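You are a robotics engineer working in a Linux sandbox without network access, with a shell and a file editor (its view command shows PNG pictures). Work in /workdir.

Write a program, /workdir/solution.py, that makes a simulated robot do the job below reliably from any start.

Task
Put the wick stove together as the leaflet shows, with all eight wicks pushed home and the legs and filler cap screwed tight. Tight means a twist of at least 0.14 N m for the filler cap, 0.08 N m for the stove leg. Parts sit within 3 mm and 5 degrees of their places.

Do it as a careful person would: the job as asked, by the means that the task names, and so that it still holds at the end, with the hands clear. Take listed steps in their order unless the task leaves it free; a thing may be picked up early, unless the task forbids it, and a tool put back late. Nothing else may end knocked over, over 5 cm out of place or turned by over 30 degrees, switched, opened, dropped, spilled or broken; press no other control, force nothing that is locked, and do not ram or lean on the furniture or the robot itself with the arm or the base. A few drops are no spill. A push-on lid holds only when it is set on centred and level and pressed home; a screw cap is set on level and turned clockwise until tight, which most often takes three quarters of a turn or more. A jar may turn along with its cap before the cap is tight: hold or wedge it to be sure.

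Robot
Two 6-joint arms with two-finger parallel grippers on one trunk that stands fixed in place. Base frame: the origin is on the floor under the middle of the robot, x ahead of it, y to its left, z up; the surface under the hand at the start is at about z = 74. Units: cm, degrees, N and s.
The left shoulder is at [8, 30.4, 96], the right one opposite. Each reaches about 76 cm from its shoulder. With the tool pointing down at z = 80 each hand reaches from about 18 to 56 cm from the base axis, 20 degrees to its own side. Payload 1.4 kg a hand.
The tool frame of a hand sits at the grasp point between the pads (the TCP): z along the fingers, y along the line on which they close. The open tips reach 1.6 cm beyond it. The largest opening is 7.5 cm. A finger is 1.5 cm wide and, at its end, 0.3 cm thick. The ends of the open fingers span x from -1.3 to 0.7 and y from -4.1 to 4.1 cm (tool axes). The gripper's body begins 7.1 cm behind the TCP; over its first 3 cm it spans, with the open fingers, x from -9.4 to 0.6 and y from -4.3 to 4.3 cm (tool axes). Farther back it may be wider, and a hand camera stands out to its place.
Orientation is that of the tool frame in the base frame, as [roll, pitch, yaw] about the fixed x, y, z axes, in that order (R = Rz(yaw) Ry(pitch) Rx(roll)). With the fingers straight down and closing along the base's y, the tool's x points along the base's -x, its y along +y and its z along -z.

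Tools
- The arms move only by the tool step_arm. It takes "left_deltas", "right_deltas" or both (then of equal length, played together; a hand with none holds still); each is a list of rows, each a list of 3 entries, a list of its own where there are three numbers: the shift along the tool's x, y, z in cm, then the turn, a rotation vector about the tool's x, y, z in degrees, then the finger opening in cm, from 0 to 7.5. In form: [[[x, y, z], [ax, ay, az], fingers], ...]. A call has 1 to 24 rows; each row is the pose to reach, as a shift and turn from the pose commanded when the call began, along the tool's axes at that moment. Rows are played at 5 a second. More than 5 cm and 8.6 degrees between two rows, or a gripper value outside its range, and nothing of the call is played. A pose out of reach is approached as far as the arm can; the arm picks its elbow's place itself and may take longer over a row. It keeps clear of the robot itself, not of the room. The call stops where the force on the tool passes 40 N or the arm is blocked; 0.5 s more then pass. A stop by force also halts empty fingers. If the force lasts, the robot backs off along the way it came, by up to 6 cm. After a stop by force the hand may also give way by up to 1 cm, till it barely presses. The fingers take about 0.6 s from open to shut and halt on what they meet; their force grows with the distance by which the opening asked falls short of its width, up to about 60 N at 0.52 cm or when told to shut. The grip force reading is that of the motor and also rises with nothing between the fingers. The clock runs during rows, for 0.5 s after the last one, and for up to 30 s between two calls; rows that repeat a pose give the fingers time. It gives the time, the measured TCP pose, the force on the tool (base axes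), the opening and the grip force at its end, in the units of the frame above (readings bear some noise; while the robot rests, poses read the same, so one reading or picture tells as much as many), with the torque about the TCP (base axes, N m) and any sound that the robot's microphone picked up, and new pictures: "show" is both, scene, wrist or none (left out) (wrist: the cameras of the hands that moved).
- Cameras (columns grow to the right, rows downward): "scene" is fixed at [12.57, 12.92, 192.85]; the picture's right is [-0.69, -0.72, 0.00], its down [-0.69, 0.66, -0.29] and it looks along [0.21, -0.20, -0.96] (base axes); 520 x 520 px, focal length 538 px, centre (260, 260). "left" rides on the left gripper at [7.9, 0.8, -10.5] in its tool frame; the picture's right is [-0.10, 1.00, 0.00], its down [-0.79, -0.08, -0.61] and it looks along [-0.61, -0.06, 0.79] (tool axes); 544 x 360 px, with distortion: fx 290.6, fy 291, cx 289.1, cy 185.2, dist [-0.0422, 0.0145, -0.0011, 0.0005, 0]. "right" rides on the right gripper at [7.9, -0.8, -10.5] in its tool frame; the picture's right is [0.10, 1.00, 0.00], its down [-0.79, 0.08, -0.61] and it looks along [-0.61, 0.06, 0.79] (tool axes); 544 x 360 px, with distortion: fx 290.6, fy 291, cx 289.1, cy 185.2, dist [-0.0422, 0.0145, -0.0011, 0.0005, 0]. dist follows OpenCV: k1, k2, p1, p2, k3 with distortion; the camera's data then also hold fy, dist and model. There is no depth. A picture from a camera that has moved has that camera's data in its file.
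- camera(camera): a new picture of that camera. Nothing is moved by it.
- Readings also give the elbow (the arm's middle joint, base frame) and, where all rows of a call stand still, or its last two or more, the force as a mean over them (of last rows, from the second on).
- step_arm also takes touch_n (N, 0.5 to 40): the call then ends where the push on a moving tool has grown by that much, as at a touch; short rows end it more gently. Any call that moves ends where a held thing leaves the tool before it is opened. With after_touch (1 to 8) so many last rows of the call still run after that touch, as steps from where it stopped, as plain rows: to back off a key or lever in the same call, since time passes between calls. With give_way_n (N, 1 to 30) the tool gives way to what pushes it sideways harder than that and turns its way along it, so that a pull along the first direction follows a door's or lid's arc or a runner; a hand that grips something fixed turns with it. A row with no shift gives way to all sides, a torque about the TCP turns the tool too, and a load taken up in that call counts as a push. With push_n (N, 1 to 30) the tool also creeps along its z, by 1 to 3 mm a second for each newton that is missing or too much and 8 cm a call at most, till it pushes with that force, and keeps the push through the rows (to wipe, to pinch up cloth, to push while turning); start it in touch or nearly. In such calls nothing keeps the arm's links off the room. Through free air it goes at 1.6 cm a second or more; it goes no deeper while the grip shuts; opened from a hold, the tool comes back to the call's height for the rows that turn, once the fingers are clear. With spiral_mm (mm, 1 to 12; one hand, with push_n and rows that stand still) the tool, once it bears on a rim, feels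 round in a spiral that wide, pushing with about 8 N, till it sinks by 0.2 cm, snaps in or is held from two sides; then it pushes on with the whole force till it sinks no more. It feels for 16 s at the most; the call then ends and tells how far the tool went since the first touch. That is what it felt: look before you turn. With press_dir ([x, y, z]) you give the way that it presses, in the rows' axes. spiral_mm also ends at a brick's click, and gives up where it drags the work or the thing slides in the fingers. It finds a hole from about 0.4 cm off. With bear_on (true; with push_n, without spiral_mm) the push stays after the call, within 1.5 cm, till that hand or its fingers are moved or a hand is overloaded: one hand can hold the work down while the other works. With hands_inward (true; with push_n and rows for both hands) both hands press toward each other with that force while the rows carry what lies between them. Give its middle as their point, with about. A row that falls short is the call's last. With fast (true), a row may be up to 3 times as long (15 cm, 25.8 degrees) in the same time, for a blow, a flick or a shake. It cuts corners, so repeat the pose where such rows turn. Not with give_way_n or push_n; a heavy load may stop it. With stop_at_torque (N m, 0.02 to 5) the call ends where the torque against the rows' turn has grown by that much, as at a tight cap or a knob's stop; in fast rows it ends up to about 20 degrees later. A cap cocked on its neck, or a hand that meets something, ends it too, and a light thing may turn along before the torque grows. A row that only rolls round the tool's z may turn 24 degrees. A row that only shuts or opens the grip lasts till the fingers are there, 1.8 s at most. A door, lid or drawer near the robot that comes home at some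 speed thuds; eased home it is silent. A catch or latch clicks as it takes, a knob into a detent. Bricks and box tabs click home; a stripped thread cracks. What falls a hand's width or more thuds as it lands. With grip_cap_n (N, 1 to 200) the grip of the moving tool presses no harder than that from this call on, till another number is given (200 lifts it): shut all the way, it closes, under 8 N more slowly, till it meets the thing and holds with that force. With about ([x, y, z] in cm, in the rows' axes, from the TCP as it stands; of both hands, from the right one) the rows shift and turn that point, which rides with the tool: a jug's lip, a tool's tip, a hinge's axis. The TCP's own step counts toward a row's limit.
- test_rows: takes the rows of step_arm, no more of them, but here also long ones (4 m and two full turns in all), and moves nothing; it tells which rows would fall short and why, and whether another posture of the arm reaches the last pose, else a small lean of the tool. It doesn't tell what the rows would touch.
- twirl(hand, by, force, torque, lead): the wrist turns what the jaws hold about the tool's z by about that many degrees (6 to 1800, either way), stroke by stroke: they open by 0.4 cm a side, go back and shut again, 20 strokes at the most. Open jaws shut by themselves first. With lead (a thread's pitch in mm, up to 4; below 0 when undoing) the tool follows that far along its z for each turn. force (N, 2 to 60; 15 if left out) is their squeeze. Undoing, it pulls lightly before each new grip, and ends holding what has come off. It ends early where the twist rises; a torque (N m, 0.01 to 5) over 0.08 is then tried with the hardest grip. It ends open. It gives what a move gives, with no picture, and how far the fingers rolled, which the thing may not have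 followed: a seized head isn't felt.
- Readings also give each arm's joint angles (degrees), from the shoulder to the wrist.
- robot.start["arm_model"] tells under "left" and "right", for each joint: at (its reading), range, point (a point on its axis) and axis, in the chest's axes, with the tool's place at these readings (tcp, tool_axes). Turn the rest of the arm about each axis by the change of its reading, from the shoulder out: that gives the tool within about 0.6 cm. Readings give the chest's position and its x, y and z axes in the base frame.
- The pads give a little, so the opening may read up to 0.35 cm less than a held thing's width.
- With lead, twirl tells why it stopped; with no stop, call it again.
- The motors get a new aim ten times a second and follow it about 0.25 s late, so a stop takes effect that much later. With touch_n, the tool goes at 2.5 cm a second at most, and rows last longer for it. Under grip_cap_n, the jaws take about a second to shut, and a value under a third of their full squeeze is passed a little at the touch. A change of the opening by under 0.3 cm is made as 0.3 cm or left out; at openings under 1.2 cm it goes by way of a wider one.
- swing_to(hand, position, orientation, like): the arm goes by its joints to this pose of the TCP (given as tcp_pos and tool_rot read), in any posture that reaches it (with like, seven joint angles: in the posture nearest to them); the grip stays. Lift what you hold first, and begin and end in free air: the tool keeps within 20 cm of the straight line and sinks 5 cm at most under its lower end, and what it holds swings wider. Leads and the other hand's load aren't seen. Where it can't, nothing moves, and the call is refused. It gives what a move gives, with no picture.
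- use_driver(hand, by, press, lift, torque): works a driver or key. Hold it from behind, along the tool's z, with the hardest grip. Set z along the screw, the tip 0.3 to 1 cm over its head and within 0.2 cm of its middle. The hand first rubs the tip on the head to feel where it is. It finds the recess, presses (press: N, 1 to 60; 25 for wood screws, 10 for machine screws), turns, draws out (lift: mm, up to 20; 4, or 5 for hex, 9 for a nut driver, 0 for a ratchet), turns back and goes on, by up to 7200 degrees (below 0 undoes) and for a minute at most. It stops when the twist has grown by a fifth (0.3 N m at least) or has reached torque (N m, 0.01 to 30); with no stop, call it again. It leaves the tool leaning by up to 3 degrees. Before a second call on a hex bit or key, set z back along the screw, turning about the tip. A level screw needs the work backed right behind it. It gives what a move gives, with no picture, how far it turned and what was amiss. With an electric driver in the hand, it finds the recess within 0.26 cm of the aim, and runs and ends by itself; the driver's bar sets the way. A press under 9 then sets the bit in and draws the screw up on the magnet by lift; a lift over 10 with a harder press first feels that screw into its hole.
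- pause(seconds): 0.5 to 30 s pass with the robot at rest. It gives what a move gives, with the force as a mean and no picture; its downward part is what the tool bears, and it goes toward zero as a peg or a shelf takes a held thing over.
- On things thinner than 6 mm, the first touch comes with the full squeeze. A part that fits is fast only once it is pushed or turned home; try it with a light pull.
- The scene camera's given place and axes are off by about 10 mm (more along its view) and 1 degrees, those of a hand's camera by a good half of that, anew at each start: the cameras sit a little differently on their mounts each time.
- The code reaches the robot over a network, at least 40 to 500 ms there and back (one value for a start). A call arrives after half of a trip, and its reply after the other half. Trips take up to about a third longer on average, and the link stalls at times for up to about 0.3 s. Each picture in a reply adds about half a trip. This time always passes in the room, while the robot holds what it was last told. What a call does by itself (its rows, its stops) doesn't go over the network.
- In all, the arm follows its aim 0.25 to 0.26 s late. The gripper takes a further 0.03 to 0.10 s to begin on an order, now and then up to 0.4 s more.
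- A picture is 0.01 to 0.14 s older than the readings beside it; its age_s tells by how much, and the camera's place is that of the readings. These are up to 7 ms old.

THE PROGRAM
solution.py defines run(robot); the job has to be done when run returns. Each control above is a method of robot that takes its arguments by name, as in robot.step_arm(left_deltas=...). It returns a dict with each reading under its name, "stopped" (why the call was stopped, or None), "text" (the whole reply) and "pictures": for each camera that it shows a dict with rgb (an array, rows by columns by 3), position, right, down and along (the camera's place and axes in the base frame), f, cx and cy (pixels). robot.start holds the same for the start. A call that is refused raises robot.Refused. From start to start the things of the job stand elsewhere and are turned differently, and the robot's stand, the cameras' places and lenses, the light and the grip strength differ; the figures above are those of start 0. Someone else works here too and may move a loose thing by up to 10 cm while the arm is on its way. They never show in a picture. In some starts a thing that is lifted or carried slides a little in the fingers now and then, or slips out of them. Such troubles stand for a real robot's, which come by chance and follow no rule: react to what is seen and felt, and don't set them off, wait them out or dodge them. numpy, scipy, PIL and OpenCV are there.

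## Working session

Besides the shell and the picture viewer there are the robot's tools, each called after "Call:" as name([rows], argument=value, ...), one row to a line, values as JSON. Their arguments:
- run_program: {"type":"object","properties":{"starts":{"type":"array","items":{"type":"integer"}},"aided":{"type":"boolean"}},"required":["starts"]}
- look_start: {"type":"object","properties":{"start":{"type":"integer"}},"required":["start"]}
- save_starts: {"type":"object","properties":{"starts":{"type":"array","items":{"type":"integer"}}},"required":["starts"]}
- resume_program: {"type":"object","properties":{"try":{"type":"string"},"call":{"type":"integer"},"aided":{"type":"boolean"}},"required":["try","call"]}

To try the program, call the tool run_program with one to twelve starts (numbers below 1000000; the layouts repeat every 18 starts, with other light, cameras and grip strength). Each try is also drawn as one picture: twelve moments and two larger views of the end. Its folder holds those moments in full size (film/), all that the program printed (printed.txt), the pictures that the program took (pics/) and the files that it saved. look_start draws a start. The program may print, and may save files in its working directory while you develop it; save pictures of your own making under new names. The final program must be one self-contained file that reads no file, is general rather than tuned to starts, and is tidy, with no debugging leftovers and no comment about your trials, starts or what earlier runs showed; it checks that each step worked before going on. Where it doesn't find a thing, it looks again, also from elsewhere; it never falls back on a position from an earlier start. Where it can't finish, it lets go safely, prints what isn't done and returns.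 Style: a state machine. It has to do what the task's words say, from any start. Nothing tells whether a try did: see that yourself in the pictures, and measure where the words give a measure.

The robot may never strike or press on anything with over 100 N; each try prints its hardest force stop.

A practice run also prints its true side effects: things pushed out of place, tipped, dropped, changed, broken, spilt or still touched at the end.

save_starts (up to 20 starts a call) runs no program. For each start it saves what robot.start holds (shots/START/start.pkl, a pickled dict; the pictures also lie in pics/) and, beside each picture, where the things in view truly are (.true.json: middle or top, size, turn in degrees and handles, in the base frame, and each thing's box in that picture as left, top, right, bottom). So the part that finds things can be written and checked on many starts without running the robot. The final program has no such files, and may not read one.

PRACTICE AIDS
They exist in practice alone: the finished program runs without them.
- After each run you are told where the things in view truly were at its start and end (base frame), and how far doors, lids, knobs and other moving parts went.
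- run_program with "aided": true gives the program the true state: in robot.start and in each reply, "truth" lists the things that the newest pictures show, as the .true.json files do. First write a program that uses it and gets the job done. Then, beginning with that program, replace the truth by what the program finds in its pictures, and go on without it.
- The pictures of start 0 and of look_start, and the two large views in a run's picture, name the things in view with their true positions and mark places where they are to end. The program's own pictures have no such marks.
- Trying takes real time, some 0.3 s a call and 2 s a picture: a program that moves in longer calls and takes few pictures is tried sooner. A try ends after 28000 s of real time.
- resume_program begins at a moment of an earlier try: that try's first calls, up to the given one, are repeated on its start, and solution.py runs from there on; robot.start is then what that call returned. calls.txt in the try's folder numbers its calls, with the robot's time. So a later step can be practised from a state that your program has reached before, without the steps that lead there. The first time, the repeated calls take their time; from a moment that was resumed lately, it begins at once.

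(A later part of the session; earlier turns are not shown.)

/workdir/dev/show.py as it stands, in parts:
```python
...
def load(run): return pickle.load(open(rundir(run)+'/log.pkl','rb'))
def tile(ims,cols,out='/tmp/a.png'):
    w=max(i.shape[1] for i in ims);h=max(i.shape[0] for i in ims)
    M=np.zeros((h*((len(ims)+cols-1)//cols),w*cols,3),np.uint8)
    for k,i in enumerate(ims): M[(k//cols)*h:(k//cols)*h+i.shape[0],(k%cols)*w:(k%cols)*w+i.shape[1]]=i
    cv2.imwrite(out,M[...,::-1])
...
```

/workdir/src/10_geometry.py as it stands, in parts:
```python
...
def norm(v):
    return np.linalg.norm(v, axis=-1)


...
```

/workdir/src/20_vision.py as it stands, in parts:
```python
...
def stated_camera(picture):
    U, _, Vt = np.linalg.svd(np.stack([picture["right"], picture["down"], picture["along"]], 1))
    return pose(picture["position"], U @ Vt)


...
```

```bash
cd /workdir; cat src/40_looking.py
```

```text
# ---------------------------------------------------------------------------------------------
# Finding and measuring things
# ---------------------------------------------------------------------------------------------

NEARLY_SHUT = 1.3
FIELD = (0.85, 0.58)  # half the width and height of a picture, in focal lengths
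FLAT = 0.01  # the spread of what a level surface settles


def strain(hand, T, snug=False):
    """How awkward a tool pose is for an arm; infinite where it is out of reach."""
    q, leeway = hand.joints_for(T)
    if leeway < (0.3 if snug else 3):
        return np.inf
    return max(0, 15 - leeway, 36 - 8 * leeway) / 4 + max(0, q[0] - 50) / 5 + (q[5] / 60) ** 2 + ((q[4] - 90) / 35) ** 2


def view_pose(hand, point, distance, yaw, pitch, aside=24.0):
    """The tool pose from which the camera sees the point in front of the fingertips."""
    R = tool_rotation(yaw, pitch)
    return pose(point - R @ (hand.mount[:3, 3] + distance * np.array([-sind(aside), 0, cosd(aside)])), R)


def facing(T):
    """The direction, in plan, in which a tool looks."""
    return heading(T[:3, 2] - T[:3, 0])


def levelled(T):
    return pose((T[0, 3], T[1, 3], TABLE), rot_z(heading(T[:3, 0])))


def colour_along(shot, thing, others):
    """How far the middle line of a fallen rod has the rod's colour where it is in sight, from 0 to 1."""
    points = apply(thing.T, np.linspace(0.1, 0.85, 24)[:, None] * thing.kind.height * UP)
    pixels, rays = shot.project(points), points - shot.eye
    seen = shot.shows(pixels) & (cast_all([*others, *shot.own_parts()], shot.eye, unit(rays))[0] > norm(rays) - 2.5)
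    likeness = sample(shot.likeness(FALLEN[thing.kind][0].colour), pixels).ravel()
    return likeness[seen].sum() / (seen.sum() + 1)


class Looker(Room):
    """The room, with the means to find out what is in it."""

    def __init__(self, link):
        super().__init__([Hand(link, "left"), Hand(link, "right")])
        self.tank, self.rack, self.leaflet, self.boards = None, None, None, []
        self.blanks = []  # kinds and places of things that were not there on a closer look

    def loose(self, kind):
        return [t for t in self.things if t.kind is kind and not t.fitted]

    def missing(self, kind):
        return COUNTS[kind] - sum(t.kind is kind for t in self.things)

    def nearest_hand(self, point):
        return min(self.hands, key=lambda hand: norm(arm_root(hand.side) - point))

    def level(self, points):
        """The height of the table or the board under each of the points."""
        inside = np.reshape(points, (-1, 3)) * (1, 1, 0) + (0, 0, TABLE + 0.5)
        on_board = np.zeros(len(inside), bool)
        for board in self.boards:
            on_board |= board.kind.solid.distance(apply(inverse(board.T), inside)) < 0
        return np.where(on_board, BOARD, TABLE).reshape(np.shape(points)[:-1])

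    def table_edge(self):
        return min([board.place[0] - 20.5 for board in self.boards], default=0)

    def ground(self, middle, before, behind, aside):
        """A grid of places on the table and the boards."""
        front = max(self.table_edge(), middle[0] - before)
        places = grid((front, middle[1] - aside), (middle[0] + behind, middle[1] + aside))
        places[..., 2] = self.level(places)
        return places

    def cover(self, without=()):
        blocks = [t for t in self.things if t.kind in (RACK, WICK_BOARD, RING_BOARD)]
        return Cover([t for t in self.things if t.shape and t not in [*blocks, *without]], blocks + [BEAM])

    def scenery(self, hand, without=()):
        """What may hide something from a hand's camera."""
        other = self.other(hand)
        things = [t for t in self.things if t.shape and t not in without]
        return things + gripper_bodies(other.tool, other.opening) + [BEAM]

    # Where to look from

    def park(self, hand):
        side = -MIRROR[hand.side]
        goal = pose((22, side * 52, 103), tool_rotation(side * 45, 10))
        if gap(hand.tool, goal)[0] > 3:
            self.travel(hand, goal, 1.0)

    def hidden(self, hand, T, points, without=()):
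        """The share of the points that a hand's camera would not see from the tool pose."""
        eye, ahead = apply(T, hand.mount[:3, 3]), apply(inverse(T @ hand.mount), points)
        bodies = self.scenery(hand, without) + gripper_bodies(T, hand.asked)
        behind = cast_all(bodies, eye, unit(points - eye))[0] < norm(points - eye) - 0.8
        return np.mean(behind | (np.abs(ahead[:, :2]) > ahead[:, 2:] * FIELD).any(1))

    def viewpoints(self, hand, points, without, distance, slant, cost):
        """Free tool poses from which the points are in sight, best first."""
        middle, options = points.mean(0), []
        for far, yaw, pitch in itertools.product((0, 4, 9, 15), range(-90, 91, 18), range(0, 61, 10)):
            T = view_pose(hand, middle, distance + far, bearing(hand.side, middle) + yaw, pitch)
            price = strain(hand, T) + far / 4 + ((pitch + 24 - slant) / 15) ** 2
            if price < np.inf:
                options.append((price + cost(T), len(options), T, False))
        heapq.heapify(options)
        while options and options[0][0] < np.inf:
            price, index, T, checked = heapq.heappop(options)
            if checked:
                yield T
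            elif self.clearance(hand, [T], WIDEST) > 2.0:
                heapq.heappush(options, (price + 15 * self.hidden(hand, T, points, without), index, T, True))

    def vantage(self, hand, thing, T, change):
        """A free tool pose from which a thing is in sight, as like T as may be after some change from 0 to 1."""
        points = apply(thing.T, thing.kind.hull)
        points = points[np.argsort(norm(points - T[:3, 3]))[:12]]
        for share in np.linspace(change, 1, 400):
            x = share * self.chance.uniform(-1, 1, 6) * (12, 12, 12, 25, 25, 70)
            V = pose(T[:3, 3] + x[:3], from_rotvec(x[3:]) @ T[:3, :3])
            if (strain(hand, V) < np.inf and self.hidden(hand, V, points, [thing]) < 0.3
                    and self.clearance(hand, [V], hand.asked, snug=share == 0) > (1 if share else -0.3)):
                return V
        return T

    def go_to_any(self, hand, poses, tries=6):
        for T in itertools.islice(poses, tries):
            path = self.route(hand, T)
            if path is not None:
                return hand.glide(path, within=0.8)
        raise Trouble(f"the {hand.side} hand finds no place to look from")

    def view_from(self, hand, thing, points, turn, slant, distance):
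        """Brings a camera to see some points on a thing, turned so far from straight ahead."""
        yaw, hand.asked = bearing(hand.side, thing.middle) + turn, WIDEST
        self.go_to_any(hand, self.viewpoints(hand, points, [thing], distance, slant,
                                             lambda T: (wrap(facing(T) - yaw) / 15) ** 2))

    def sweep(self, hand, places, count):
        """Takes pictures, each from where most is in sight of the places seen least so far."""
        self.park(self.other(hand))
        hand.grip(NEARLY_SHUT)
        stride = max(1, min(places.shape[:2]) // 14)
        points = np.vstack([places[::stride, ::stride] + z * UP for z in (1, 9)])
        model, cover, views = hand.shot(), self.cover(), []
        model.beside_fingers()
        for target in self.chance.choice(points.reshape(-1, 3), 900):
            distance, turn, pitch = self.chance.uniform((24, -100, -15), (50, 100, 35))
            T = view_pose(hand, target, distance, bearing(hand.side, target) + turn, pitch)
            if len(views) < 200 and strain(hand, T) < 4 and self.clearance(hand, [T], NEARLY_SHUT) > 2.5:
                views.append((T, cover.sight(model.from_pose(T @ hand.mount), points)))
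        chosen, seen, shots = [], 0.0, []
        while views and len(chosen) < count:
            T, sight = max(views, key=lambda view: (view[1] * np.exp(-1.2 * seen)).sum())
            views = [view for view in views if gap(view[0] @ hand.mount, T @ hand.mount)[0] > 8]
            chosen.append(T)
            seen = seen + sight
        while chosen:
            T = chosen.pop(int(np.argmin([np.dot(gap(hand.tool, T), (1, 0.4)) for T in chosen])))
            path = self.route(hand, T)
            if path is not None:
                hand.glide(path, within=0.8)
                shots.append(hand.shot().without_cloth())
        return shots

    # What the pictures show

    def peaks(self, kind, sketch, shots, places):
        """The poses at which the shots show a sketch, best first, each with its score."""
        scores = sketch.evidence(shots, places, self.cover())
        best = scores.max(0)
        for other, place in self.blanks:
            best[(norm((places - place)[..., :2]) < 2) & (other is kind)] *= 0.7
        while best.max() > sketch.least:
            index = np.unravel_index(best.argmax(), best.shape)
            T = shifted(sketch.postures[scores[:, index[0], index[1]].argmax()], places[index])
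            if self.has_room(Thing(kind, T)):
                yield best[index], T
            best[norm((places - places[index])[..., :2]) < 2.4] = 0

    def has_room(self, thing):
        """Whether no other part is known to be where this thing would be."""
        rivals = [t for t in self.things if t.kind in COUNTS or t is self.tank]
        return thing.kind not in COUNTS or self.distance(thing.middle[None] + 0.6 * UP, rivals)[0] > 0.3 and all(
            norm(thing.middle - t.middle) > 1 + t.kind.radius for t in rivals if t.kind is thing.kind)

    def spot(self, kind, shots, places, count=1):
        """Adds up to so many things of a kind that the shots show at the places, and that bear a closer look."""
        found = []
        for sketch in itertools.takewhile(lambda _: len(found) < count, SKETCHES.get(kind, [])):
            peaks = itertools.islice(self.peaks(kind, sketch, shots, places), count + 5)
            merits, measured = {Thing(kind, T): score for score, T in peaks}, []
            while len(found) < count and max(merits.values(), default=0) > sketch.least:
                thing = max(merits, key=merits.get)
                if not self.has_room(thing) or thing in found:
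                    del merits[thing]
                elif thing in measured:
                    self.things.append(thing)
                    found.append(thing)
                else:
                    merits[thing] *= self.measure(thing, shots)
                    measured.append(thing)
        return found

    def laid_flat(self, thing):
        """The pose of a thing if it did not lean."""
        lean = wrap(tilt(thing.T), 90)
        if abs(lean) < 3:
            return thing.T
        T = about(thing.middle, from_rotvec(lean * unit(np.cross(thing.T[:3, 2], UP)))) @ thing.T
        fall = apply(T, thing.kind.hull)[:, 2].min() - self.level(thing.middle)
        return raised(T, -fall * (fall < 1.1))

    def propped(self, thing):
        """The poses in which a thing leans on a board, where lying flat would take it into the board's edge."""
        flat, poses = Thing(thing.kind, self.laid_flat(thing)), []
        hull = apply(flat.T, thing.kind.hull)
        sole = hull[hull[:, 2] < hull[:, 2].min() + 0.4]
        for board in self.boards:
            half, middle = board.kind.solid.boxes[0, 1, :2], apply(inverse(board.T), flat.middle)[:2]
            side = np.argmax(np.abs(middle) - half)
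            out = np.sign(middle[side]) * board.T[:3, side]
            beyond = (sole - board.place) @ out - half[side]
            if beyond.min() < 0.1 and beyond.mean() > -0.5 and beyond.max() > 1:
                toe, lean = sole[beyond.argmax()], np.degrees(np.arctan2(BOARD - TABLE, beyond.max()))
                T = about(toe, from_rotvec(lean * np.cross(UP, out))) @ flat.T
                poses.append(shifted(T, (*(flat.middle - Thing(thing.kind, T).middle)[:2], TABLE - toe[2])))
        return poses

    def settled(self, thing):
        """The pose of a thing after a straight fall."""
        return raised(thing.T, self.level(thing.middle) - apply(thing.T, thing.kind.hull)[:, 2].min())

    def surfaced(self, thing):
        """The pose of a thing, raised as far as it seems to be sunk into what it is on."""
        hull = apply(thing.T, thing.kind.hull)
        return raised(thing.T, max(0.0, self.level(hull).min() - hull[:, 2].min()))

    def pin_down(self, thing, shots, doubt, others, jump):
        """Fits a thing to the shots: flat, propped on a board or, if that agrees much better, leaning anyhow.

        doubt: how far it may be off sideways, upwards and in its turn. Tells how well the edges agree.
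        """
        (slide, rise, turn), upright, flat = doubt, tilt(thing.T) < 45, self.laid_flat(thing)
        spin = FLAT if thing.kind.round and upright else turn
        stances = [(flat, (slide, slide, rise, 0.3, 0.3, spin), 0.0)]
        if thing.kind is LEG and not upright:
            stances += [(about(thing.middle, rot_z(180)) @ flat, stances[0][1], 0.08)]
        if thing.kind in COUNTS:
            leaning = [thing.T] if gap(thing.T, flat)[1] > 10 else self.propped(thing)
            stances += [(T, (slide, slide, 0.15, 3, 3, spin), -0.05) for T in leaning]
        if thing.kind in COUNTS and (thing.kind is not REST or len(shots) == 1):
            stances += [(thing.T, (slide, slide, 0.5, 10, 10, spin), 0.15)]
        best, pivot = 0.0, pose(thing.middle)
        for (T, spread, handicap), shape in itertools.product(stances, thing.kind.guises):
            if handicap > 0.1 and best > 0.6:
                break
            body = Body(shape, T)
            outcome = match(shots, [body], spread, 0.7, 3, pivot, jump, others=others)
            if outcome.good(best + handicap):
                best, thing.T = outcome.agreement - handicap, body.T
        return best

    def measure(self, thing, shots):
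        """Fits a thing that was just spotted to the shots that show it best. Tells how well they agree."""
        marks, cover = apply(thing.T, thing.kind.hull)[None], self.cover()
        shots = sorted(shots, key=lambda shot: -cover.sight(shot, marks).mean())
        shots = shots[:3 if thing.kind in COUNTS else 6]
        others = [t for t in self.things if t.shape]
        if thing.kind in (TANK, RING):
            body = Body(SKETCHES[thing.kind][0].shape, thing.T)
            match(shots, [body], [0.7, 0.7, 0.5, 2, 2, FLAT], others=others, jump=8)
            trials = [Body(thing.shape, body.T @ pose(R=rot_z(a))) for a in range(0, 360 // len(thing.kind.turns), 10)]
            marks = [fit(shots[:1], [trial], [0.3, 0.3, 0.3, 1, 1, 6], others, reaches=(6, 4, 2)) for trial in trials]
            thing.T = trials[int(np.argmax([mark.agreement for mark in marks]))].T
        return self.pin_down(thing, shots, (0.6, 0.02, 8), others, 6)

    def search(self, kind, middle, likely=()):
        """Looks for a missing thing: at the likely poses, round the middle, then all over the table."""
        strips = np.array_split(self.ground(self.tank.place - (0, 10, 0), 30, 32, 80), 4, 1)
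        strips.sort(key=lambda strip: abs(strip[..., 1].mean() - middle[1]))
        for places in [self.ground(middle, 14, 14, 14), *strips]:
            with self.supposing(Thing(UNSEEN, pose(self.tank.place - (LEG.height - kind.height) * UP))):
                shots = self.sweep(self.nearest_hand(places.mean((0, 1))), places, 5)
            peaks = [(0.5, T) for T in likely]
            for sketch in SKETCHES.get(kind, []) + FALLEN.get(kind, []):
                peaks += itertools.islice(self.peaks(kind, sketch, shots, places), 8)
            scores = {Thing(kind, T): score for score, T in peaks}
            merits = {thing: score * self.measure(thing, shots) for thing, score in scores.items()}
            for thing in sorted(merits, key=merits.get, reverse=True)[:3]:
                if merits[thing] > 0.1 and self.bears_out(thing):
                    return
        self.blanks = []
        raise NotFound(f"no {kind.name} is to be found")

    def bears_out(self, thing):
        """Adds a thing if close looks from two of three sides show it at one place."""
        hand, places = self.nearest_hand(thing.middle), []
        self.things.append(thing)
        try:
            self.park(self.other(hand))
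            for turn in (-45, 45, 0):
                self.view_from(hand, thing, apply(thing.T, thing.kind.hull), turn, 35, 17 + thing.kind.height / 2)
                if self.look_at(thing, hand):
                    if any(norm(thing.middle - place) < 1.0 for place in places):
                        return True
                    places.append(thing.middle)
        except Trouble:
            pass
        self.things.remove(thing)
        self.blanks.append((thing.kind, thing.middle))
        return False

    def homes(self, kind):
        """The free ones of the poses at which parts of a kind are stored."""
        base, poses = {WICK: (self.rack, RACK_HOLES), LEG: (self.boards[0], LEG_STANDS)}.get(kind, (None, []))
        return [base.T @ T for T in poses if self.has_room(Thing(kind, base.T @ T))]

    def in_rack(self, thing):
        return thing.kind is WICK and self.distance(apply(thing.T, [2 * UP]), [self.rack])[0] < 0

    def look_at(self, thing, hand):
        """Sets a thing to where a hand's camera sees it. Tells whether it does."""
        shot, doubt, jump = hand.shot(), (0.6, 0.15, 4), 22
        if self.in_rack(thing):
            group = [self.rack, *filter(self.in_rack, self.things)]
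            bodies = [Body(t.shape, raised(t.T, BOARD - self.rack.place[2])) for t in group]
            if match([shot], bodies, (0.6, 0.6, 0.35, FLAT, FLAT, 0.6), 0.7, 3, pose(thing.middle), jump,
                     others=self.scenery(hand, group)).good():
                doubt, jump = (0.15, 0.05, 4), 6
                for member, body in zip(group, bodies):
                    member.T = body.T
        others = self.scenery(hand, [thing])
        if thing.kind is REST:
            return self.make_out(thing, shot, others) > 0.62
        if tilt(thing.T) < 45:
            return self.pin_down(thing, [shot], doubt, others, jump) > 0.42
        return (self.pin_down(thing, [shot.without_cloth()], doubt, others, jump) > 0.42
                and (thing.kind not in (LEG, WICK) or colour_along(shot, thing, others) > 0.45))

    def make_out(self, thing, shot, others):
        """Fits a pan rest to a close shot; it may stand or lie otherwise than thought. Tells how well it agrees."""
        def merit(guess, jump):
            edges = self.pin_down(guess, [shot], (0.6, 0.15, 6), others, jump)
            return (edges + 2 * iron_overlap(shot, Body(REST.guises[1], guess.T), others)) / 3

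        best, before = merit(thing, 22) + 0.03, thing.T
        places = grid(thing.middle - 5.9, thing.middle + 5.9)
        places[..., 2] = self.level(places)
        for sketch in SKETCHES[REST] * bool(best < 0.85):
            scores = sketch.evidence([shot], places, self.cover([thing]))
            tops = scores.max((1, 2))
            crests = (tops >= np.maximum(np.roll(tops, 1), np.roll(tops, -1))) * tops
            for k in np.argsort(-crests)[:min(3, np.count_nonzero(crests))]:
                guess = Thing(REST, shifted(sketch.postures[k], places.reshape(-1, 3)[scores[k].argmax()]))
                score = merit(guess, 8)
                if score > best:
                    best, thing.T = score, min(REST.alike(guess.T), key=lambda T: gap(T, before)[1])
        return best

    # The first survey

    def find_tank(self):
        middle = np.array([46.0, 8.0, TABLE])
        self.things = [Thing(UNSEEN, pose(middle - (7, 0, 0)))]
        for hand, aside in itertools.product(self.hands, (20, 35)):
            for shot in self.sweep(hand, self.ground(middle, 14, 16, aside), 2):
                for tank in self.spot(TANK, [shot], self.ground(middle, 22, 24, aside + 10)):
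                    if match([shot], [tank], [1, 1, 1, 3, 3, 3], frame=pose(tank.middle), jump=10).good(0.65, 100):
                        tank.T, tank.fitted = levelled(about(shot.eye, turn_onto(tank.T[:3, 2], UP)) @ tank.T), True
                        self.tank, self.things = tank, [tank, Thing(UNSEEN, pose(tank.place))]
                        return
                    self.things.remove(tank)
        raise Trouble("no tank is to be found")

    def circle_tank(self, hand):
        """Pictures of the tank from several sides."""
        self.park(self.other(hand))
        points, shots = apply(self.tank.T, TUBES + STUDS), []
        for turn, slant, distance in ((-45, 35, 24), (-30, 60, 24), (0, 35, 28), (30, 60, 24), (45, 35, 24)):
            self.view_from(hand, self.tank, points, -MIRROR[hand.side] * turn, slant, distance)
            shots.append(hand.shot().without_cloth())
        return shots

    def measure_arms(self, shots):
        """Calibrates both arms on the shots that show the tank."""
        sightings = []
        for shot in map(reposed, shots):
            body = Body(TANK.shape, self.tank.T)
            if shot.shows(shot.project(self.tank.middle), 20) and match(
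                    [shot], [body], [1, 1, 1, 3, 3, 3], 0.75, 6, raised(body.T, 8), jump=60,
                    reaches=(8, 5, 3.5, 2.5, 2, 2)).good(0.68, 150):
                sightings.append((*shot.taken[:2], inverse(shot.T) @ body.T))
        if any(sum(hand is seer for seer, _, _ in sightings) < 3 for hand in self.hands):
            raise Trouble("the tank is not seen well enough to calibrate the arms")
        self.tank.T = calibrate(self.hands, sightings, self.tank.T)

    def survey(self):
        """Finds the tank, calibrates the arms, and finds all that stands on the table."""
        self.boards, shots = [], []
        self.find_tank()
        for hand in self.hands:
            shots += self.circle_tank(hand)
            if not hand.find_mount(shots[-5:]):
                raise Trouble(f"the {hand.side} camera does not show its fingers")
            shots += self.sweep(hand, self.ground(self.tank.place - (0, 24 * MIRROR[hand.side], 0), 22, 20, 28), 6)
        self.measure_arms(shots)
        self.take_stock([reposed(shot) for shot in shots])

    def take_stock(self, shots):
        centre, unseen = self.tank.place, self.things.pop()
        for kind, x, y in ((RING_BOARD, 0, 27), (WICK_BOARD, 0, -29), (LEAFLET, 21, 0)):
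            found = self.spot(kind, shots, grid(centre + (x - 12, y - 12, 0), centre + (x + 12, y + 12, 0)))
            if not found:
                self.things.append(unseen)
                raise Trouble(f"the {kind.name} is not to be found")
            found[0].T = levelled(found[0].T)
            self.boards += found * (kind is not LEAFLET)
        self.leaflet, self.rack = self.things[-1], Thing(RACK, self.boards[1].T @ RACK_ON_BOARD)
        self.things += [self.rack] + [Thing(kind, T) for kind in COUNTS for T in self.homes(kind)]
        places = self.ground(centre, 30, 26, 56)
        for attempt in range(3):
            for kind in filter(self.missing, COUNTS):
                self.spot(kind, shots, places, self.missing(kind))
            if attempt == 2 or not any(self.missing(kind) for kind in COUNTS if kind is not REST):
                return
            with self.supposing(unseen):
                for hand, half in zip(self.hands, np.array_split(places, 2, 1)[::-1]):
                    shots += self.sweep(hand, half, 3)

    # The stove as a landmark

    def anchored(self, hand, loose=1.0):
        """A picture whose camera pose is set right by the stove, and whether enough of that showed."""
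        shot, stove = hand.shot(), [t for t in self.things if t.fitted and t.kind is not WICK]
        marks, turn = [t for t in stove if t.kind is RING] or [t for t in stove if t.kind in (TANK, CAP, LEG)], 0.6
        if len(Edges(shot, marks[:1], self.scenery(hand, marks[:1]))) < 60:
            marks, turn = stove, 0.2
        spread = loose * np.array([0.4, 0.4, 0.4, turn, turn, 1.3 * turn])
        outcome = match([shot], [Body(t.shape, t.T) for t in marks], spread, 0.66, 3, pose(marks[0].middle + 3 * UP),
                        others=self.scenery(hand, marks), jump=int(10 * loose))
        if outcome.good(0.5, 25):
            shot.T = inverse(outcome.motion) @ shot.T
        return shot, outcome.good(0.5, 25)

    def move_stove(self, T):
        motion = levelled(T) @ inverse(self.tank.T)
        for thing in self.things:
            if thing.fitted:
                thing.T = motion @ thing.T

    def follow_stove(self, hand):
        """Notes how far the stove has been pushed about, as a hand's camera sees it."""
        shot, anchored = self.anchored(hand, 2.0)
        if not anchored:
            return self.find_stove(hand)
        self.move_stove(hand.tool @ hand.mount @ inverse(shot.T) @ self.tank.T)

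    def find_stove(self, hand):
        """Looks for the stove when it may have been moved or turned far."""
        stove = [t for t in self.things if t.fitted]
        hand.asked, points = WIDEST, apply(self.tank.T, TUBES + STUDS)
        for distance, slant in ((30, 45), (40, 35)):
            self.go_to_any(hand, self.viewpoints(hand, points, stove, distance, slant, lambda T: 0.0))
            shot, bodies = hand.shot(), [Body(t.shape, t.T) for t in stove]
            for spread in ([2, 2, 0.2, 0.3, 0.3, 10], [8, 8, 0.2, 0.3, 0.3, 30]):
                outcome = match([shot], bodies, spread, 0.66, 25, pose(self.tank.middle),
                                others=self.scenery(hand, stove), jump=40, reaches=(8, 5, 3.5, 2.5, 2, 2))
                if outcome.good(0.62, 100):
                    return self.move_stove(outcome.motion @ self.tank.T)
                bodies = [Body(t.shape, t.T) for t in stove]
        raise Trouble("the stove is not where it was")
```

View /workdir/runs/041_start209/film.png

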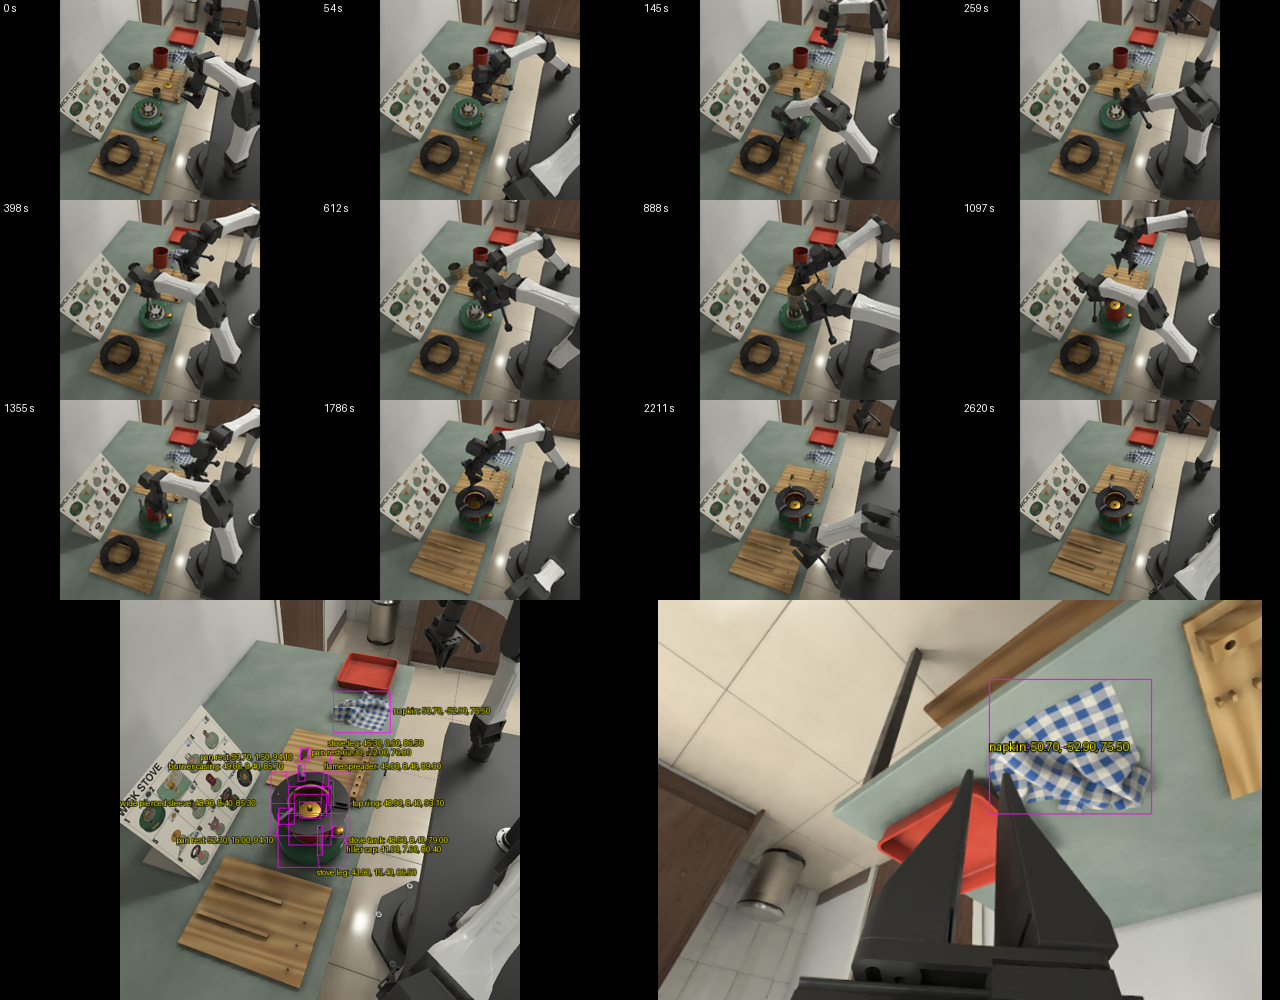

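```bash
cd /workdir && ls runs/041_start209/pics | tail -4; cat runs/041_start209/pics/$(ls runs/041_start209/pics | grep json | tail -1); cat > dev/around.py <<'E'
"""around.py run x y z first last [half_cm] [maxdist] : crops of a run's pictures round a point -> /tmp/a.png"""
import sys,json,glob,os,re
import numpy as np,cv2
run=sys.argv[1];P=np.array(list(map(float,sys.argv[2:5])));a,b=int(sys.argv[5]),int(sys.argv[6])
half=float(sys.argv[7]) if len(sys.argv)>7 else 6; far=float(sys.argv[8]) if len(sys.argv)>8 else 60
tiles=[]
for f in sorted(glob.glob(f'/workdir/runs/{run}/pics/*.json'),key=lambda f:int(os.path.basename(f).split('_')[0])):
    n=int(os.path.basename(f).split('_')[0])
    if not a<=n<=b or 'true' in f: continue
    c=json.load(open(f)); d=P-np.array(c['position']); z=d@np.array(c['along'])
    if z<3 or np.linalg.norm(d)>far: continue
    u=c['cx']+c['f']*(d@np.array(c['right']))/z; v=c['cy']+c['f']*(d@np.array(c['down']))/z
    if not(0<u<544 and 0<v<360): continue
    im=cv2.imread(f[:-5]+'.png'); r=half*c['f']/z; s=110/r
    t=cv2.warpAffine(im,np.array([[s,0,110-s*u],[0,s,110-s*v]]),(220,220),flags=cv2.INTER_CUBIC)
    cv2.putText(t,f"{n}{os.path.basename(f).split('_')[1][0]} {np.linalg.norm(d):.0f}",(2,12),0,.45,(0,255,255),1); tiles.append(t)
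print(len(tiles)); tiles=tiles[:24]
while len(tiles)%6: tiles.append(0*tiles[0])
cv2.imwrite(os.environ.get('OUT','/tmp/a.png'),np.vstack([np.hstack(tiles[i:i+6]) for i in range(0,len(tiles),6)]))
E
ls runs/041_start209/pics | wc -l; ls runs/041_start211/pics | wc -l; grep -c camera runs/041_start209/calls.txt; awk '$2>1780' runs/041_start209/calls.txt | head -2;  awk '$2<1780' runs/041_start209/calls.txt | grep -c camera
```

```text
996_right.json
996_right.png
998_right.json
998_right.png
{"position": [49.51, -24.03, 90.07], "right": [-0.2794, 0.9592, -0.0434], "down": [0.4433, 0.1689, 0.8803], "along": [0.8517, 0.2267, -0.4725], "f": 290.6, "cx": 289.1, "cy": 185.2, "fy": 291.0, "dist": [-0.0422, 0.0145, -0.0011, 0.0005, 0], "model": "radial", "age_s": 0.101}982
1120
488
1019 1780.3 s step_arm
1020 1785.9 s step_arm
303
```

```bash
cd /workdir && sed -n 1,301p src/25_parts.py | awk '/^class Grip/,/^FINGER|^def finger|^def gripper/' | head -80; grep -n -iE "rest" src/25_parts.py src/20_vision.py
```

```text
class Grip:
    """A way to hold a part: the tool's pose in the part's frame, and how wide the part is there."""

    def __init__(self, point, depth, yaw, pitch, width, room=1.6, cost=0.0, posture=np.eye(4), skew=0.0, roll=0.0,
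                 cost_at_seat=0.0):
        """With the part in a posture, the fingers' middle passes through the point, and ends a depth below it.

        With a skew or roll they come in that far turned, and the part turns into line as they close.
        """
        point, R = apply(posture, point), tool_rotation(yaw, pitch)
        lowest = max(-(R @ corner)[2] for corner in ((0.53, 0, 1.63), (-0.77, 0, 1.46)))
        spot = min((lowest - depth) / cosd(pitch), 1.1)
        place = point - R @ (-0.1 - 0.25 * (1.1 - spot), 0, spot)
        place[2] = point[2] - depth + lowest
        askew = about(point, rot_z(yaw + skew) @ rot_x(roll) @ rot_z(-yaw))
        self.T, self.hold = inverse(posture) @ askew @ pose(place, R), inverse(pose(place, R)) @ posture
        self.rough, self.cost_at_seat = False, cost_at_seat
        self.width, self.slack = width, 2 * abs(sind(skew)) + abs(sind(roll))
        self.opening = min(WIDEST, width + self.slack + room)
        self.cost = cost + abs(pitch - 10) / 10 + (skew / 12) ** 2 + (roll / 10) ** 2


class Kind:
    """What is known of a sort of part beforehand."""

    def __init__(self, name, shape, solid, grips=(), turns=15, rough_grips=(), reversible=False, guises=()):
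        """The part is alike after each of the turns and, if reversible, upside down.

        Rough grips only serve to get it out of a corner. In other light it may look like one of its guises.
        """
        self.name, self.shape, self.solid, self.grips, self.rough_grips = name, shape, solid, grips, rough_grips
        self.turns, self.reversible = [pose(R=rot_z(a)) for a in range(0, 360, turns)], reversible
        self.round, self.guises = turns <= 15, [shape, *guises]
        for grip in rough_grips:
            grip.rough = True
        self.hull = solid.surface()
        self.height = self.hull[:, 2].max()
        self.radius = norm(self.hull[:, :2]).max()
        self.halo = np.array([polar(self.radius + 1.2, a, z) for a in range(0, 360, 45) for z in (0, self.height / 3)])
        self.lying = self.resting(90)

    def resting(self, angle):
        """The posture of the part when it is tipped by an angle, with its middle over the place."""
        T = pose(R=rot_x(angle)) @ pose(-self.height / 2 * UP)
        return raised(T, -apply(T, self.hull)[:, 2].min())

    def alike(self, T):
        """All poses that cannot be told from the given one."""
        ends = (0, 180) if self.reversible and tilt(T) > 45 else (0,)
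        return [T @ about(self.height / 2 * UP, rot_y(a)) @ turn for a in ends for turn in self.turns]


class Thing(Body):
    """Something on the table."""

    def __init__(self, kind, T):
        super().__init__(kind.shape, T)
        self.kind, self.fitted, self.lost = kind, False, False

    @property
    def middle(self):
        return apply(self.T, self.kind.height / 2 * UP)


def rod(radius, height, inner=0.0):
    return Solid(tubes=[(0, 0, inner, radius, 0, height)])


def grips_across(z, depth, width, room=1.6):
    return [Grip((0, 0, z), depth, 0, pitch, width, room) for pitch in PITCHES]


def grips_on_wall(radius, z, depth, width, room, places=(90,)):
    return [Grip(polar(radius, place, z), depth, place + way, pitch, width, room)
            for place in places for way in (-90, 90) for pitch in PITCHES]


def grips_lying(z, depth, width, room=1.6, walls=(0,)):
    """Grips near the top of a part that lies on its side, with which it can be set upright."""
    return [Grip((x, 0, z), depth, yaw, pitch, width, room, 3.0, ON_SIDE) for x in walls
src/25_parts.py:82:def rest_shape(material):
src/25_parts.py:163:        self.lying = self.resting(90)
src/25_parts.py:165:    def resting(self, angle):
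src/25_parts.py:212:def rough_rest_grips():
src/25_parts.py:272:REST = Kind("pan rest", rest_shape(IRON), Solid(boxes=[((-1.5, -0.43, 0), (1.5, 0.43, 2)),
src/25_parts.py:276:            + grips_lying(2.72, 0.25, 4.4), 180, rough_rest_grips(), guises=[rest_shape(CAST)])
src/25_parts.py:278:COUNTS = {CASING: 1, WIDE: 1, NARROW: 1, SPREADER: 1, WICK: 8, LEG: 3, RING: 1, CAP: 1, REST: 3}
src/25_parts.py:294:    REST: [Sketch(REST.guises[1], (0, 0, 3.03), LIT, 0.21, range(0, 180, 15)),
src/25_parts.py:295:           Sketch(REST.guises[1], (0, 0.43, 1.5), LIT, 0.23, range(0, 360, 20), REST.lying)]}
src/20_vision.py:220:            self.maps[FINGER] = cv2.resize(free, self.size, interpolation=cv2.INTER_NEAREST)
```

```bash
cd /workdir && python3 dev/around.py 041_start209 62.3 -22 76.8 900 1500 6 45; OUT=/tmp/b.png python3 dev/around.py 041_start211 26.5 -11.9 74.4 950 1600 6 45; sed -n 82,92p src/25_parts.py; sed -n 205,226p src/25_parts.py; sed -n 272,301p src/25_parts.py
```

```text
67
64
def rest_shape(material):
    half = [(1.5, 1.48), (2.2, 2.45), (2.2, 3.03)]
    profile = half + [(-x, z) for x, z in half[::-1]] + [(-1.5, 0), (1.5, 0)]
    return Shape(0.25).loft([[(x, y, z) for x, z in profile] for y in (-0.43, 0.43)], material)


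class Solid:
    """Upright tubes (x, y, inner radius, outer radius, foot, top) and boxes (low, high)."""

    def __init__(self, tubes=(), boxes=()):
        self.tubes = np.array(tubes, float).reshape(-1, 6)


def rough_grips_lying(heights, depth, width, askew=25):
    return [Grip((0, 0, z), depth, yaw, pitch, width, 1.2, 0.0, ON_SIDE, skew)
            for z in heights for yaw in (-90, 90) for pitch in ROUGH_PITCHES for skew in sorted({-askew, 0, askew})]


def rough_rest_grips():
    faces = [Grip((x, 0, 2.7 - abs(roll) / 75), 0.4, 0, pitch, 0.85, 1.1, abs(x), skew=skew, roll=roll)
             for x in (-1.4, 0, 1.4) for roll in range(-30, 31, 15)
             for skew in range(-50, 51, 10) for pitch in ROUGH_PITCHES]
    ends = [Grip((0, 0, 2.72), 0.4, 90, pitch, 4.4, 1.1, 2.0, skew=skew)
            for skew in (-12, 0, 12) for pitch in ROUGH_PITCHES]
    spans = [(x, 1.5, yaw, 3.03, 20) for x in (-0.9, 0, 0.9) for yaw in (0, 180)]
    spans += [(0, z, yaw, width, askew) for z, width, askew in ((2.72, 4.4, 10), (0.8, 3.0, 20)) for yaw in (-90, 90)]
    flat = [Grip((x, 0, z), 0.25, yaw, pitch, width, 1.0, abs(x), ON_SIDE, skew)
            for x, z, yaw, width, askew in spans for skew in range(-askew, askew + 1, 10) for pitch in ROUGH_PITCHES]
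    return faces + ends + flat


def wooden(name, low, high, fittings=()):
    return Kind(name, Shape(0.5).box(low, high, WOOD), Solid(boxes=[(low, high), *fittings]), turns=360)
REST = Kind("pan rest", rest_shape(IRON), Solid(boxes=[((-1.5, -0.43, 0), (1.5, 0.43, 2)),
                                                   ((-2.2, -0.43, 1.9), (2.2, 0.43, 3.03))]),
            [Grip((0, 0, 2.72), 0.6, 90, pitch, 4.4) for pitch in PITCHES]
            + [Grip((0, 0, 2.2), 0.8, 0, pitch, 0.85, cost_at_seat=18.0) for pitch in PITCHES]
            + grips_lying(2.72, 0.25, 4.4), 180, rough_rest_grips(), guises=[rest_shape(CAST)])

COUNTS = {CASING: 1, WIDE: 1, NARROW: 1, SPREADER: 1, WICK: 8, LEG: 3, RING: 1, CAP: 1, REST: 3}
RACK_ON_BOARD = pose((-14.0, 0.25, 1.0))
LEG_STANDS = [pose(peg) for peg in LEG_PEGS]

SKETCHES = {
    TANK: [Sketch(plain_tank_shape(), (-6.5, 3.5, TANK_TOP), GREEN, 0.04)],
    LEAFLET: [Sketch(LEAFLET.shape, (2, 0, 5), None, 0.02, range(-12, 13, 2))],
    WICK_BOARD: [Sketch(WICK_BOARD.shape, (0, 0, 1), None, 0.04, (-2, 0, 2))],
    RING_BOARD: [Sketch(RING_BOARD.shape, (0, 0, 1), None, 0.04, (-2, 0, 2))],
    CASING: [Sketch(barrel(5.5, 12.5, RED), (0, 0, 7), RED, 0.1)],
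    WIDE: [Sketch(barrel(4.3, 9.8, SHEET), (0, 0, 6), SHEET, 0.15)],
    NARROW: [Sketch(barrel(2.6, 7.0, SHEET), (0, 0, 4.5), SHEET, 0.15)],
    SPREADER: [Sketch(SPREADER.shape, (0, 0, 1), BRASS, 0.12)],
    LEG: [Sketch(leg_shape(LIP), (0, 0, 7), None, 0.2)],
    RING: [Sketch(plain_ring_shape(), (-8.3, 0, 0.3), IRON, 0.13, posture=pose(1.2 * UP))],
    CAP: [Sketch(CAP.shape, (0, 0, 1), BRASS, 0.13)],
    REST: [Sketch(REST.guises[1], (0, 0, 3.03), LIT, 0.21, range(0, 180, 15)),
           Sketch(REST.guises[1], (0, 0.43, 1.5), LIT, 0.23, range(0, 360, 20), REST.lying)]}
FALLEN = {
    CASING: [Sketch(barrel(5.5, 12.5, RED), (0, 0, 6.2), RED, 0.1, range(0, 180, 10), CASING.lying)],
    WIDE: [Sketch(barrel(4.3, 9.8, SHEET), (0, 2, 4.9), SHEET, 0.15, range(0, 180, 10), WIDE.lying)],
    NARROW: [Sketch(barrel(2.6, 7.0, SHEET), (0, 1, 3.5), SHEET, 0.15, range(0, 180, 10), NARROW.lying)],
    WICK: [Sketch(WICK.shape, (0, 0, 5.2), COTTON, 0.2, range(0, 180, 6), WICK.lying)],
    LEG: [Sketch(LEG.shape, (0, 0, 7), STEEL, 0.15, range(0, 180, 6), LEG.lying)]}
```

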